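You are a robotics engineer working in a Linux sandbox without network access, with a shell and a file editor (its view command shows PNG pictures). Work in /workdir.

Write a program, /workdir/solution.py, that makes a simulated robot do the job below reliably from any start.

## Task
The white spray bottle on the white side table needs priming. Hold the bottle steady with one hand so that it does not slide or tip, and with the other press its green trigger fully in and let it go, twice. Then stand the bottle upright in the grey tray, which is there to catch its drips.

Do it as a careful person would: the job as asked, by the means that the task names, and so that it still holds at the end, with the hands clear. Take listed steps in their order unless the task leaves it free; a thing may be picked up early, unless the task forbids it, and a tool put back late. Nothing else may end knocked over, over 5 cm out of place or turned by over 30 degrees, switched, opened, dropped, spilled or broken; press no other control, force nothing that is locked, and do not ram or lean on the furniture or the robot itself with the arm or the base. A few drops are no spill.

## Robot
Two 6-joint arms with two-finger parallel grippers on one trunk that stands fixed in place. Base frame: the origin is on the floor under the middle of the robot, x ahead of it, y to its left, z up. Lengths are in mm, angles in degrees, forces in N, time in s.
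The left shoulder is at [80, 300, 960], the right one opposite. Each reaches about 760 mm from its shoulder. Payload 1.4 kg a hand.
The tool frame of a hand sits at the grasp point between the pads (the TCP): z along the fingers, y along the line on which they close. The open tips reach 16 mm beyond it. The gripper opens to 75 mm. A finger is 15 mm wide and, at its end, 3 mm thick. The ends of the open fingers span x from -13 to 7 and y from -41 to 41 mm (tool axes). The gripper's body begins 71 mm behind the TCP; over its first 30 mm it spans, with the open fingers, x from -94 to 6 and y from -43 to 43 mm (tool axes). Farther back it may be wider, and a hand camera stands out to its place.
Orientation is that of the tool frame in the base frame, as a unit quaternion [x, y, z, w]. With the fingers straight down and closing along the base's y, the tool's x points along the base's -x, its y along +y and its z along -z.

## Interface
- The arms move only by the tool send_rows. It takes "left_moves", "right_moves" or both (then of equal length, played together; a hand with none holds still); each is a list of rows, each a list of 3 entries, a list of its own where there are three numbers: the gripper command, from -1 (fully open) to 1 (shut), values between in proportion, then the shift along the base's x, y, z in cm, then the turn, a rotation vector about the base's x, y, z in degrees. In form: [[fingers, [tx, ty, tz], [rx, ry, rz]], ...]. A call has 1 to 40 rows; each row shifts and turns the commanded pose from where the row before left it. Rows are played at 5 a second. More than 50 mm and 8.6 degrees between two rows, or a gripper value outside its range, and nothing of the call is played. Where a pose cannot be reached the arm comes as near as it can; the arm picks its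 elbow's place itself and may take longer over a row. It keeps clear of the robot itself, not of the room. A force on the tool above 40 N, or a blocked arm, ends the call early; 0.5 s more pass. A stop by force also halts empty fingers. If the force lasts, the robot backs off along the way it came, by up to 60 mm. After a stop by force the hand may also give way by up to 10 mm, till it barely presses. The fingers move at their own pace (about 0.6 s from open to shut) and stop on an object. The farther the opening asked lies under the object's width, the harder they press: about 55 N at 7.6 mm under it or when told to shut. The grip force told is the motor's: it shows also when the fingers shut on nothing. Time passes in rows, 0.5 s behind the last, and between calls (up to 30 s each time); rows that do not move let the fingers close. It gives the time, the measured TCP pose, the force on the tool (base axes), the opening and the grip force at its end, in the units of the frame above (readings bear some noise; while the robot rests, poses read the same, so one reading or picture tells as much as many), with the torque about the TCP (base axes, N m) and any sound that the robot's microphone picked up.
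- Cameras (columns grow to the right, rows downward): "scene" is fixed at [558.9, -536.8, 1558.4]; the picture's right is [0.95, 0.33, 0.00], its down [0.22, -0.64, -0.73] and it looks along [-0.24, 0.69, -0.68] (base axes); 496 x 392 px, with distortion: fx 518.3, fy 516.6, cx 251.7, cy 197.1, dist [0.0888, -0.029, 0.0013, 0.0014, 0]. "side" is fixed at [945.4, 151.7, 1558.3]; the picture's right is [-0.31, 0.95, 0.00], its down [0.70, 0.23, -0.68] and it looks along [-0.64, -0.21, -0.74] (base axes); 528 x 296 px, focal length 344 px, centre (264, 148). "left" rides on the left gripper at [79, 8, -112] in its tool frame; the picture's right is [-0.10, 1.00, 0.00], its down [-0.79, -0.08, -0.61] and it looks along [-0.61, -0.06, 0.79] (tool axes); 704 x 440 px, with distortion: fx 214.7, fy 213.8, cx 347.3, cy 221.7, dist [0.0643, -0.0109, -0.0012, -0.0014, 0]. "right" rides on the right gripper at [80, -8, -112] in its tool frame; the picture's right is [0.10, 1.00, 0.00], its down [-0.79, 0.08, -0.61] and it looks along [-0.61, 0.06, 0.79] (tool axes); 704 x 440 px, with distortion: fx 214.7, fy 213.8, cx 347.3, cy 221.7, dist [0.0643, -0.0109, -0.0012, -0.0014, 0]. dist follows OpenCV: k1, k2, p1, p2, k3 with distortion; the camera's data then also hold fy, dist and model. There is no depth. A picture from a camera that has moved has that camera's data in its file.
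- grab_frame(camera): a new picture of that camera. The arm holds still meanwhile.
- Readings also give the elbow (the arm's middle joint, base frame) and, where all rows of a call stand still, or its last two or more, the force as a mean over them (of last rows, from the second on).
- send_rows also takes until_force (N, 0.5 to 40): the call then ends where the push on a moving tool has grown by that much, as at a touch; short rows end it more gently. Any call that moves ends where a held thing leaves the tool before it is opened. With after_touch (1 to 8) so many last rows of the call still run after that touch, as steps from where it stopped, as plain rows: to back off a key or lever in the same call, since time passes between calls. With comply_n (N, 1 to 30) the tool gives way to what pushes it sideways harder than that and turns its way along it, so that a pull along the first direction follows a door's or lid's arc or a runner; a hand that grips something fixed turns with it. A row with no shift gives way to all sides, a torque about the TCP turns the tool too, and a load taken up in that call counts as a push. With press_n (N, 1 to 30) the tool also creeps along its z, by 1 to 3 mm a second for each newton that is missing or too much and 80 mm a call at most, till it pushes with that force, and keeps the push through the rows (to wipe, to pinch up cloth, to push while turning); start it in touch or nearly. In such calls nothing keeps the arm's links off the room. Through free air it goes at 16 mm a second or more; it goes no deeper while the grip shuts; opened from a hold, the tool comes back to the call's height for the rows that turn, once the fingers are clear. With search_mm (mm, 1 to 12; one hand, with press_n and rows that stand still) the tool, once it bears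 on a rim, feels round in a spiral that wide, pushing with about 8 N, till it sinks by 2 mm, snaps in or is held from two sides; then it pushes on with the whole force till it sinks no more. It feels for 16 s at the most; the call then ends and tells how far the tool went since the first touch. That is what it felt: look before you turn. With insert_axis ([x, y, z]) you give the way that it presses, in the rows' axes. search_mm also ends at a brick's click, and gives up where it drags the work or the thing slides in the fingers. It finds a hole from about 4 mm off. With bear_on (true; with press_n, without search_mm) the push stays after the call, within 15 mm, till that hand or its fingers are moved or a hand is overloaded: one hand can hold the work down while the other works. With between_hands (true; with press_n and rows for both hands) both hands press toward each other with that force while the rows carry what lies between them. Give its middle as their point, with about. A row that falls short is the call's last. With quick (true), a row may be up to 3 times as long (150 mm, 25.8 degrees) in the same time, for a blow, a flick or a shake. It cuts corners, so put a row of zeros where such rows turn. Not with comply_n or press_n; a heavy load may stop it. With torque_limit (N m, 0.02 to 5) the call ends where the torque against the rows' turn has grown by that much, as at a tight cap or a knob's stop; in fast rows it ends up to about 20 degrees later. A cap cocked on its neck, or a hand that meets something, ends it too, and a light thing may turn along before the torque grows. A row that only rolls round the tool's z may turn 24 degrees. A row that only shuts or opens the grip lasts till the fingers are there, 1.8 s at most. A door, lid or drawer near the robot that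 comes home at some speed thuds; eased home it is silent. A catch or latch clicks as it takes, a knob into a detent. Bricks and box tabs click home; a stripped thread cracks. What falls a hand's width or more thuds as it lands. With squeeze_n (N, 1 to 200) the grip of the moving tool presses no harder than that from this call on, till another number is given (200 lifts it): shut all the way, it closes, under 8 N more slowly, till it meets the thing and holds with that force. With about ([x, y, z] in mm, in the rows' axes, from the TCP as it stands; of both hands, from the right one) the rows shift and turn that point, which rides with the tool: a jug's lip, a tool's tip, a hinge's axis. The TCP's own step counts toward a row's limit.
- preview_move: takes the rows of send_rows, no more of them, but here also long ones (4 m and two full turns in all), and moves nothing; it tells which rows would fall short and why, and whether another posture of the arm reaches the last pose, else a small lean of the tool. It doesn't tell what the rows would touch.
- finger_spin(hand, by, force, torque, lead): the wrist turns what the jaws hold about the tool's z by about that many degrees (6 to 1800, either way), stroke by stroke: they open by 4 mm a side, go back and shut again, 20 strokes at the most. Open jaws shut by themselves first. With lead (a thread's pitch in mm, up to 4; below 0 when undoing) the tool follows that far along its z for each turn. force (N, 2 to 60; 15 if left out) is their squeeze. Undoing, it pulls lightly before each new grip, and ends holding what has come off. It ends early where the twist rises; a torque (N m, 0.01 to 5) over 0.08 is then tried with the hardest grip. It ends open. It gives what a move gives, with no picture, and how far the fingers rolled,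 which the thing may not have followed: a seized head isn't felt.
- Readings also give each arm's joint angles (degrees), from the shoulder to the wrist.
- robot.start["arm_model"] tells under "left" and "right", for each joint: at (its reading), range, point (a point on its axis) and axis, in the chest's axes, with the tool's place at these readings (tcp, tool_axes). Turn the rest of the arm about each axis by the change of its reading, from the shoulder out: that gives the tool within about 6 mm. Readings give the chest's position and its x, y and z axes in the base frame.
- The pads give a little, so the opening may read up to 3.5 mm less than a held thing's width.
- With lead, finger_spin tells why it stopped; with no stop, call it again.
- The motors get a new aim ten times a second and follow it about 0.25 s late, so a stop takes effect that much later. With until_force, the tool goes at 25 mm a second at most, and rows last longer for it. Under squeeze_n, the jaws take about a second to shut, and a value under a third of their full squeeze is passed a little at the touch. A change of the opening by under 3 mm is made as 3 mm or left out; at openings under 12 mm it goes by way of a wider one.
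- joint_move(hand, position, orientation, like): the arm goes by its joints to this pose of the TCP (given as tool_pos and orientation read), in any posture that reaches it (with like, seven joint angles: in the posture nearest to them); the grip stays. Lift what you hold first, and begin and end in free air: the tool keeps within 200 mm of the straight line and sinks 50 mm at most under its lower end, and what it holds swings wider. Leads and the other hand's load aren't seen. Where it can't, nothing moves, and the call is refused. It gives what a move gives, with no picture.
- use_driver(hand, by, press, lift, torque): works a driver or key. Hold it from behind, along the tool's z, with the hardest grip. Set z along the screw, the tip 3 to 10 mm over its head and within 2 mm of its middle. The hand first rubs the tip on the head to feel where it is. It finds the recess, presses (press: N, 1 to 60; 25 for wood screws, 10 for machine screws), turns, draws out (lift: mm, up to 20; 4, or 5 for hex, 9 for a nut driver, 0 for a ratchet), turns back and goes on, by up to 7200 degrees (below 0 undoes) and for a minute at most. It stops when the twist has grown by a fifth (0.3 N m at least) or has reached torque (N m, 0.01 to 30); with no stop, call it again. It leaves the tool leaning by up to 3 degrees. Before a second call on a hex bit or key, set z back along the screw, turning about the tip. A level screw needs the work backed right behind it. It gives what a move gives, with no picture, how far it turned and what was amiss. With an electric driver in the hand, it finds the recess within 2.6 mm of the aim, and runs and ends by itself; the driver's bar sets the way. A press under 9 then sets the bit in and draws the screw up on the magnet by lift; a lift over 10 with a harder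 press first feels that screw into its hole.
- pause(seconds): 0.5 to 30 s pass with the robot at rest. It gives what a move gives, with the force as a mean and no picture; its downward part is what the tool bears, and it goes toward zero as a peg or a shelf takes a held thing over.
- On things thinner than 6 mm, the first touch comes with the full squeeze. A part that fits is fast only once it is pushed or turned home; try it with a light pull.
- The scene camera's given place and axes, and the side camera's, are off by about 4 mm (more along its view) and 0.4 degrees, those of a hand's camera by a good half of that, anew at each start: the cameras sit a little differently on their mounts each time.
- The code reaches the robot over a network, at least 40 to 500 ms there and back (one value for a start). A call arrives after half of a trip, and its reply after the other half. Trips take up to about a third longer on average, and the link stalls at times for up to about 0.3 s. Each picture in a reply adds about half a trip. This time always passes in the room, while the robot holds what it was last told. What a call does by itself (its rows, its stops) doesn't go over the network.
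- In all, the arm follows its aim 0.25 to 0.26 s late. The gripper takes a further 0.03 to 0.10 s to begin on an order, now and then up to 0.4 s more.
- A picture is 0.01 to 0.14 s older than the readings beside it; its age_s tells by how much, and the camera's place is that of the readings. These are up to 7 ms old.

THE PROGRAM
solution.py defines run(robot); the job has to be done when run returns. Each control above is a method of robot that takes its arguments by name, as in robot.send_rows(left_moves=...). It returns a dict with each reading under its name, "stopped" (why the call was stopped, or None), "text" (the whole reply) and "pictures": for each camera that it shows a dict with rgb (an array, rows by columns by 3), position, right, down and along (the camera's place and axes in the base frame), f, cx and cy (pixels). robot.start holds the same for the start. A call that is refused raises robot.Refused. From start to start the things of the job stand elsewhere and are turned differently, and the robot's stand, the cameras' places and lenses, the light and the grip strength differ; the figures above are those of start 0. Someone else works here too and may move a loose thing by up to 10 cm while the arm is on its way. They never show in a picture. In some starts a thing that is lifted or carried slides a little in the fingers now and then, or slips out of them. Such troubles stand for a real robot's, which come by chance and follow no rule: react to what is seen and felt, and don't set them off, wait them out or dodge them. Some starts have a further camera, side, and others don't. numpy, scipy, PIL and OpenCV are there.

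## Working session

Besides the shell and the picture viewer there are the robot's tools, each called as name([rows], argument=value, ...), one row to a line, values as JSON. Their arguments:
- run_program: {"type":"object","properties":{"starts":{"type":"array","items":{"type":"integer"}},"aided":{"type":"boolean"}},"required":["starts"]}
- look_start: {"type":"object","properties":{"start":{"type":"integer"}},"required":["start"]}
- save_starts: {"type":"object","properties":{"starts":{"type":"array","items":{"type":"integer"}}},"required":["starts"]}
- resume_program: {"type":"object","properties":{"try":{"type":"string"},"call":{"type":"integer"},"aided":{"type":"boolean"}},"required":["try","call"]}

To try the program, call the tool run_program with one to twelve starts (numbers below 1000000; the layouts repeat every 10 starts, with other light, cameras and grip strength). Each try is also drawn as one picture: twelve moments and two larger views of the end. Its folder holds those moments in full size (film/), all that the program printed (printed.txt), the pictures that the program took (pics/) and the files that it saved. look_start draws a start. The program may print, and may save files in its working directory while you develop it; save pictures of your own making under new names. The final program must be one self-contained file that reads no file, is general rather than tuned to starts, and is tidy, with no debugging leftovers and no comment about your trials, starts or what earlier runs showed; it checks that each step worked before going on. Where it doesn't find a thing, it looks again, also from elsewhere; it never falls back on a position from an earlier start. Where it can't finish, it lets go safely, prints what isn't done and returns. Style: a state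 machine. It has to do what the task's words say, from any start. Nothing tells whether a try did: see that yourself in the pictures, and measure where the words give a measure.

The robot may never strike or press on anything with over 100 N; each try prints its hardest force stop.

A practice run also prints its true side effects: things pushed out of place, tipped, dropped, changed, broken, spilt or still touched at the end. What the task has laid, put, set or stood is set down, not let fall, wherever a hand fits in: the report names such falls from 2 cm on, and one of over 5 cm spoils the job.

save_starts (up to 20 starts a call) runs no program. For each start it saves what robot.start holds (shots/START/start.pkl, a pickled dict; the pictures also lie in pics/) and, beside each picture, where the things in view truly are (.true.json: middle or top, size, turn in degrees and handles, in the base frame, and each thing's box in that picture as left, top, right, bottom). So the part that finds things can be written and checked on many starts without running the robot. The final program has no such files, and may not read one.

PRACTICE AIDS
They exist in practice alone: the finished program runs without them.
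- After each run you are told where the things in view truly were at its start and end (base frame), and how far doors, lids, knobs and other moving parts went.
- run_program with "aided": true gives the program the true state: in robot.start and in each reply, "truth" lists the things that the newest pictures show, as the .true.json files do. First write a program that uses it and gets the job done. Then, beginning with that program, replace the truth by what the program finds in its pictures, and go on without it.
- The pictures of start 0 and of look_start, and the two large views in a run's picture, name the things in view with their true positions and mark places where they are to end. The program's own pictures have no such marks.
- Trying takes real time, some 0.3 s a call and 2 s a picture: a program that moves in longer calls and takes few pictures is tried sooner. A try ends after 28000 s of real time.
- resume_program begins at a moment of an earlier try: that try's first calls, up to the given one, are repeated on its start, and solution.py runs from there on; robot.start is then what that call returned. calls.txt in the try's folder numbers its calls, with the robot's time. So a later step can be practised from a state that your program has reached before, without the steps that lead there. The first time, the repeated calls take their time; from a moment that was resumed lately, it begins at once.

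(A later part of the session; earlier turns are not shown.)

run_program(starts=[1230,2341,3452,4563,5674,6785,7896,8907,9018,10129])

```text
start 1230: the program ran to its end; ended at 323 s after 269 calls; force stops 0; side effects: none; picture: runs/042_start1230/film.png
truly, at the start (base frame, mm): spray bottle middle [418.0, -116.0, 955.0], turned -151.0 degrees; spray bottle trigger middle [450.0, -98.0, 1045.0], turned to -0.0 degrees (shut 0.0, open 20.0); housing tray top [575.0, 103.0, 823.0], turned -50.0 degrees; rubber stamp middle [621.0, 240.0, 859.0], turned -90.0 degrees; housing tray middle [575.0, 103.0, 834.0], turned -50.0 degrees; workpiece pallet middle [582.0, 590.0, 823.0], turned -90.0 degrees
truly, at the end (base frame, mm): spray bottle middle [578.0, 99.0, 958.0], turned 129.0 degrees; spray bottle trigger middle [601.0, 71.0, 1048.0], turned to -0.0 degrees (shut 0.0, open 20.0); housing tray top [575.0, 103.0, 823.0], turned -50.0 degrees; rubber stamp middle [621.0, 240.0, 859.0], turned -90.0 degrees; housing tray middle [575.0, 103.0, 834.0], turned -50.0 degrees
truly, parts that move: spray bottle trigger turns from 0 (shut) to 20 (open) degrees: -0 at the start, -0 to 20 on the way, -0 at the end
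Done: the bottle is primed and stands in the tray.

start 2341: the program ran to its end; ended at 372 s after 293 calls; force stops 0; side effects: none; picture: runs/042_start2341/film.png
truly, at the start (base frame, mm): spray bottle middle [396.0, -133.0, 955.0], turned 163.0 degrees; spray bottle trigger middle [432.0, -143.0, 1045.0], turned to -0.0 degrees (shut 0.0, open 20.0); housing tray top [436.0, 220.0, 823.0], turned -90.0 degrees; housing tray middle [436.0, 220.0, 834.0], turned -90.0 degrees; rubber stamp middle [586.0, 240.0, 859.0], turned -90.0 degrees; workpiece pallet middle [532.0, 590.0, 823.0], turned -90.0 degrees
truly, at the end (base frame, mm): spray bottle middle [436.0, 223.0, 958.0], turned -97.0 degrees; spray bottle trigger middle [441.0, 259.0, 1048.0], turned to -0.0 degrees (shut 0.0, open 20.0); housing tray top [436.0, 220.0, 823.0], turned -90.0 degrees; housing tray middle [436.0, 220.0, 834.0], turned -90.0 degrees; rubber stamp middle [586.0, 240.0, 859.0], turned -90.0 degrees
truly, parts that move: spray bottle trigger turns from 0 (shut) to 20 (open) degrees: -0 at the start, -0 to 20 on the way, -0 at the end
Done: the bottle is primed and stands in the tray.

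start 3452: the program ran to its end; ended at 198 s after 168 calls; force stops 0; side effects: none; picture: runs/042_start3452/film.png
truly, at the start (base frame, mm): spray bottle middle [541.0, -108.0, 955.0], turned -169.0 degrees; spray bottle trigger middle [577.0, -100.0, 1045.0], turned to -0.0 degrees (shut 0.0, open 20.0); housing tray top [692.0, 35.0, 823.0], turned 34.0 degrees; rubber stamp middle [718.0, 204.0, 859.0], turned -90.0 degrees; housing tray middle [692.0, 35.0, 834.0], turned 34.0 degrees; workpiece pallet middle [632.0, 640.0, 823.0], turned -90.0 degrees
truly, at the end (base frame, mm): spray bottle middle [696.0, 39.0, 958.0], turned -146.0 degrees; spray bottle trigger middle [727.0, 59.0, 1048.0], turned to -0.0 degrees (shut 0.0, open 20.0); housing tray top [692.0, 35.0, 823.0], turned 34.0 degrees
truly, parts that move: spray bottle trigger turns from 0 (shut) to 20 (open) degrees: -0 at the start, -0 to 20 on the way, -0 at the end
Done: the bottle is primed and stands in the tray.

start 4563: the program ran to its end; ended at 437 s after 313 calls; force stops 0; side effects: none; picture: runs/042_start4563/film.png
truly, at the start (base frame, mm): spray bottle middle [478.0, 0.0, 955.0], turned 54.0 degrees; spray bottle trigger middle [456.0, -30.0, 1045.0], turned to -0.0 degrees (shut 0.0, open 20.0); housing tray top [711.0, 109.0, 823.0], turned -31.0 degrees; rubber stamp middle [718.0, 337.0, 859.0], turned -90.0 degrees; housing tray middle [711.0, 109.0, 834.0], turned -31.0 degrees; workpiece pallet middle [632.0, 640.0, 823.0], turned -90.0 degrees
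truly, at the end (base frame, mm): spray bottle middle [708.0, 111.0, 958.0], turned -31.0 degrees; spray bottle trigger middle [677.0, 130.0, 1048.0], turned to -0.0 degrees (shut 0.0, open 20.0); housing tray top [711.0, 109.0, 823.0], turned -31.0 degrees
truly, parts that move: spray bottle trigger turns from 0 (shut) to 20 (open) degrees: -0 at the start, -0 to 20 on the way, -0 at the end
LOWER: the bottle has slipped in the right hand
CARRY: the bottle has slipped in the left hand
Done: the bottle is primed and stands in the tray.

start 5674: the program ran to its end; ended at 223 s after 167 calls; force stops 0; side effects: none; picture: runs/042_start5674/film.png
truly, at the start (base frame, mm): spray bottle middle [418.0, -95.0, 955.0], turned 154.0 degrees; spray bottle trigger middle [451.0, -111.0, 1045.0], turned to -0.0 degrees (shut 0.0, open 20.0); housing tray top [585.0, 37.0, 823.0], turned 108.0 degrees; rubber stamp middle [592.0, 190.0, 859.0], turned -90.0 degrees; workpiece pallet middle [582.0, 540.0, 823.0], turned -90.0 degrees; housing tray middle [585.0, 37.0, 834.0], turned 108.0 degrees
truly, at the end (base frame, mm): spray bottle middle [591.0, 35.0, 958.0], turned 116.0 degrees; spray bottle trigger middle [607.0, 2.0, 1048.0], turned to -0.0 degrees (shut 0.0, open 20.0); housing tray top [585.0, 37.0, 823.0], turned 108.0 degrees; rubber stamp middle [592.0, 190.0, 859.0], turned -90.0 degrees
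truly, parts that move: spray bottle trigger turns from 0 (shut) to 20 (open) degrees: -0 at the start, -0 to 20 on the way, -0 at the end
Done: the bottle is primed and stands in the tray.

start 6785: the program ran to its end; ended at 192 s after 162 calls; force stops 0; side effects: none; picture: runs/042_start6785/film.png
truly, at the start (base frame, mm): spray bottle middle [444.0, -97.0, 955.0], turned 53.0 degrees; spray bottle trigger middle [422.0, -126.0, 1045.0], turned to -0.0 degrees (shut 0.0, open 20.0); housing tray top [601.0, -83.0, 823.0], turned 42.0 degrees; housing tray middle [601.0, -83.0, 834.0], turned 42.0 degrees; rubber stamp middle [668.0, 152.0, 859.0], turned -90.0 degrees; workpiece pallet middle [582.0, 590.0, 823.0], turned -90.0 degrees
truly, at the end (base frame, mm): spray bottle middle [601.0, -85.0, 958.0], turned 42.0 degrees; spray bottle trigger middle [574.0, -110.0, 1048.0], turned to -0.0 degrees (shut 0.0, open 20.0); housing tray top [601.0, -83.0, 823.0], turned 42.0 degrees
truly, parts that move: spray bottle trigger turns from 0 (shut) to 20 (open) degrees: -0 at the start, -0 to 20 on the way, -0 at the end
Done: the bottle is primed and stands in the tray.

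start 7896: the program ran to its end; ended at 280 s after 278 calls; force stops 0; side effects: none; picture: runs/042_start7896/film.png
truly, at the start (base frame, mm): spray bottle middle [419.0, -94.0, 955.0], turned 41.0 degrees; spray bottle trigger middle [392.0, -118.0, 1045.0], turned to -0.0 degrees (shut 0.0, open 20.0); housing tray top [671.0, 127.0, 823.0], turned 92.0 degrees; rubber stamp middle [714.0, 240.0, 859.0], turned -90.0 degrees; housing tray middle [671.0, 127.0, 834.0], turned 92.0 degrees; workpiece pallet middle [582.0, 590.0, 823.0], turned -90.0 degrees
truly, at the end (base frame, mm): spray bottle middle [673.0, 128.0, 958.0], turned -66.0 degrees; spray bottle trigger middle [658.0, 162.0, 1048.0], turned to -0.0 degrees (shut 0.0, open 20.0); housing tray top [671.0, 127.0, 823.0], turned 92.0 degrees
truly, parts that move: spray bottle trigger turns from 0 (shut) to 20 (open) degrees: -0 at the start, -0 to 20 on the way, -0 at the end
Done: the bottle is primed and stands in the tray.

start 8907: the program ran to its end; ended at 433 s after 325 calls; force stops 0; side effects: none; picture: runs/042_start8907/film.png
truly, at the start (base frame, mm): spray bottle middle [358.0, -114.0, 955.0], turned 165.0 degrees; spray bottle trigger middle [394.0, -123.0, 1045.0], turned to -0.0 degrees (shut 0.0, open 20.0); housing tray top [440.0, 47.0, 823.0], turned 154.0 degrees; rubber stamp middle [583.0, 190.0, 859.0], turned -90.0 degrees; housing tray middle [440.0, 47.0, 834.0], turned 154.0 degrees; workpiece pallet middle [532.0, 540.0, 823.0], turned -90.0 degrees; cylinder housing middle [698.0, 606.0, 825.0], turned -90.0 degrees
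truly, at the end (base frame, mm): spray bottle middle [446.0, 44.0, 958.0], turned 154.0 degrees; spray bottle trigger middle [480.0, 28.0, 1048.0], turned to -0.0 degrees (shut 0.0, open 20.0); housing tray top [440.0, 47.0, 823.0], turned 154.0 degrees; housing tray middle [440.0, 47.0, 834.0], turned 154.0 degrees; rubber stamp middle [583.0, 190.0, 859.0], turned -90.0 degrees
truly, parts that move: spray bottle trigger turns from 0 (shut) to 20 (open) degrees: -0 at the start, -0 to 20 on the way, -0 at the end
CARRY: the bottle has slipped in the left hand
LIFT: the bottle has slipped in the left hand
Done: the bottle is primed and stands in the tray.

start 9018: the program ran to its end; ended at 219 s after 226 calls; force stops 0; side effects: none; picture: runs/042_start9018/film.png
truly, at the start (base frame, mm): spray bottle middle [415.0, -46.0, 955.0], turned 160.0 degrees; spray bottle trigger middle [450.0, -58.0, 1045.0], turned to -0.0 degrees (shut 0.0, open 20.0); housing tray top [627.0, -29.0, 823.0], turned 59.0 degrees; rubber stamp middle [618.0, 145.0, 859.0], turned -90.0 degrees; workpiece pallet middle [532.0, 590.0, 823.0], turned -90.0 degrees; housing tray middle [627.0, -29.0, 834.0], turned 59.0 degrees
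truly, at the end (base frame, mm): spray bottle middle [628.0, -22.0, 958.0], turned -128.0 degrees; spray bottle trigger middle [650.0, 7.0, 1048.0], turned to -0.0 degrees (shut 0.0, open 20.0); housing tray top [627.0, -29.0, 823.0], turned 59.0 degrees; rubber stamp middle [618.0, 145.0, 859.0], turned -90.0 degrees
truly, parts that move: spray bottle trigger turns from 0 (shut) to 20 (open) degrees: -0 at the start, -0 to 20 on the way, -0 at the end
Done: the bottle is primed and stands in the tray.

start 10129: the program ran to its end; ended at 217 s after 189 calls; force stops 0; side effects: none; picture: runs/042_start10129/film.png
truly, at the start (base frame, mm): spray bottle middle [476.0, -34.0, 955.0], turned 13.0 degrees; spray bottle trigger middle [440.0, -42.0, 1045.0], turned to -0.0 degrees (shut 0.0, open 20.0); housing tray top [702.0, -47.0, 823.0], turned 49.0 degrees; workpiece pallet middle [582.0, 540.0, 823.0], turned -90.0 degrees; rubber stamp middle [719.0, 190.0, 859.0], turned -90.0 degrees; housing tray middle [702.0, -47.0, 834.0], turned 49.0 degrees
truly, at the end (base frame, mm): spray bottle middle [702.0, -50.0, 958.0], turned 42.0 degrees; spray bottle trigger middle [674.0, -74.0, 1048.0], turned to -0.0 degrees (shut 0.0, open 20.0); housing tray top [702.0, -47.0, 823.0], turned 49.0 degrees
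truly, parts that move: spray bottle trigger turns from 0 (shut) to 20 (open) degrees: -0 at the start, -0 to 20 on the way, -0 at the end
Done: the bottle is primed and stands in the tray.
```

```bash
cd /workdir; python dev/u3.py $(cd runs; ls -d 042_start*); for r in runs/042_start*; do ls $r/pics | grep -c side.png; done | tr '\n' ' '
```

```text
042_start10129 pictures per priming (9 = two strokes) [9]
042_start1230 pictures per priming (9 = two strokes) [9]
042_start2341 pictures per priming (9 = two strokes) [9]
042_start3452 pictures per priming (9 = two strokes) [9]
042_start4563 pictures per priming (9 = two strokes) [9]
042_start5674 pictures per priming (9 = two strokes) [9]
042_start6785 pictures per priming (9 = two strokes) [9]
042_start7896 pictures per priming (9 = two strokes) [9]
042_start8907 pictures per priming (9 = two strokes) [9]
042_start9018 pictures per priming (9 = two strokes) [9]
14 25 22 13 29 13 11 23 23 25 
```

View /workdir/pics/u3.png

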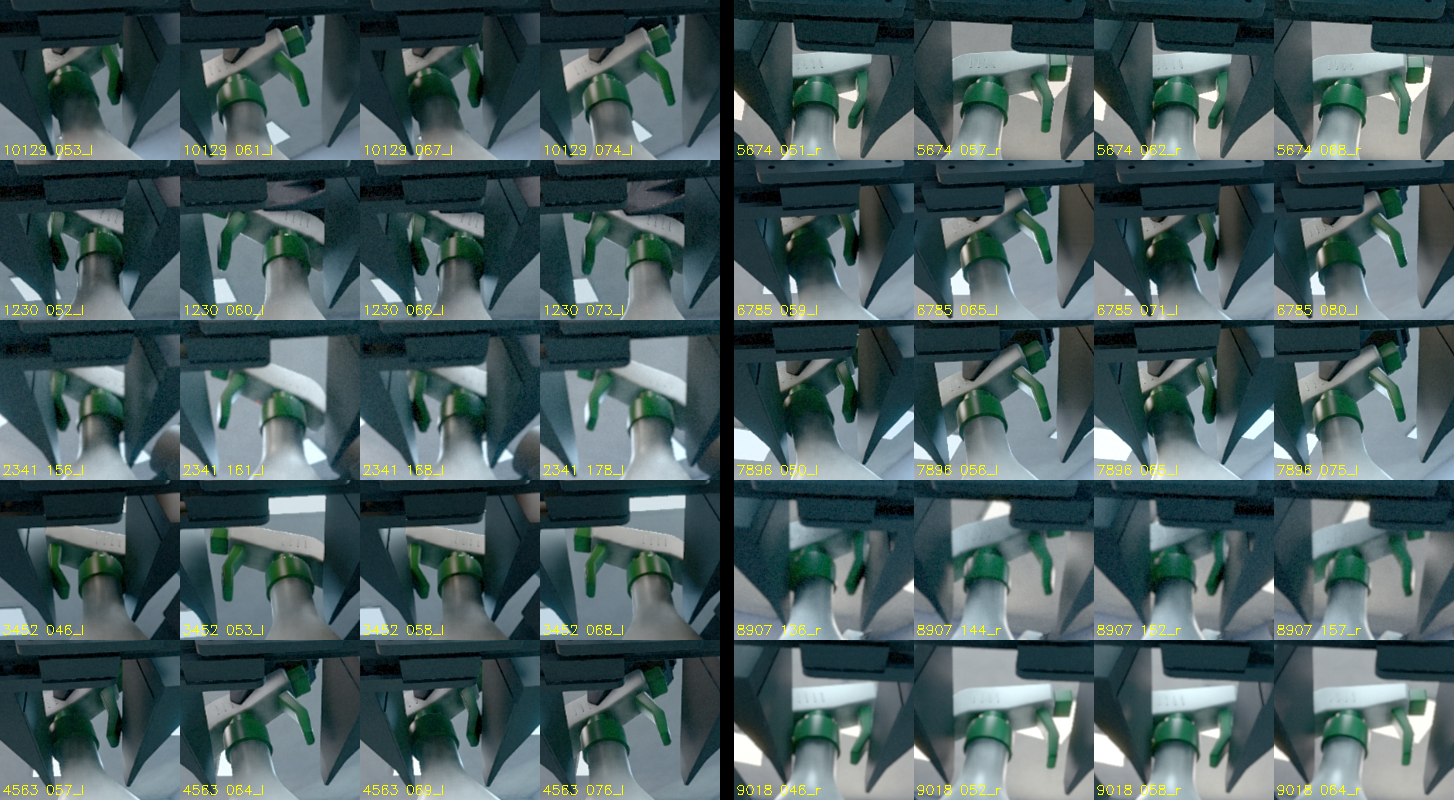

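```bash
cd /workdir; for r in runs/042_start*; do cmp solution.py $r/solution.py && echo -n "same "; done; echo; grep -nE "open\(|pickle|truth|VERBOSE|probe|start [0-9]|TODO" solution.py; awk 'length>120{print FNR": "length}' solution.py; grep -n "print(" solution.py; python - <<'E'
import glob,cv2,numpy as np
ims=[]
for r in sorted(glob.glob('runs/042_start*'),key=lambda r:r[-1]):
    im=cv2.resize(cv2.imread(sorted(glob.glob(r+'/film/*.png'))[-1]),(372,294),interpolation=cv2.INTER_AREA)
    cv2.putText(im,r.split('start')[1],(4,18),0,.6,(0,255,255),2);ims.append(im)
cv2.imwrite('pics/ends042.png',np.vstack([np.hstack(ims[:5]),np.hstack(ims[5:])]))
E
```

```text
same same same same same same same same same same 
1238:                print(f"{state.name}: {setback}")
1244:        print("Not done: " + "; ".join(undone) if undone else "Done: the bottle is primed and stands in the tray.")
1446:        print("SURVEY: the standing bottle or the tray isn't found")
```

View /workdir/pics/ends042.png

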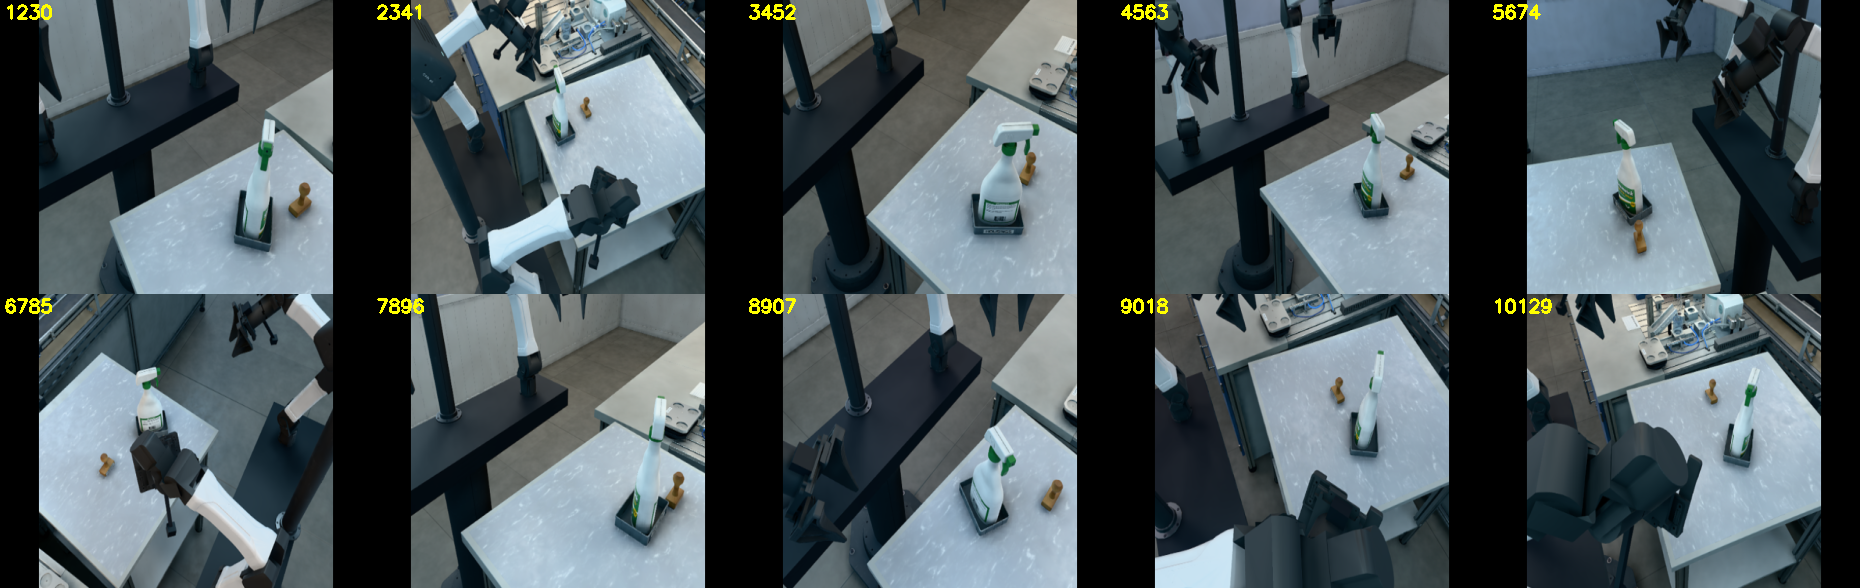

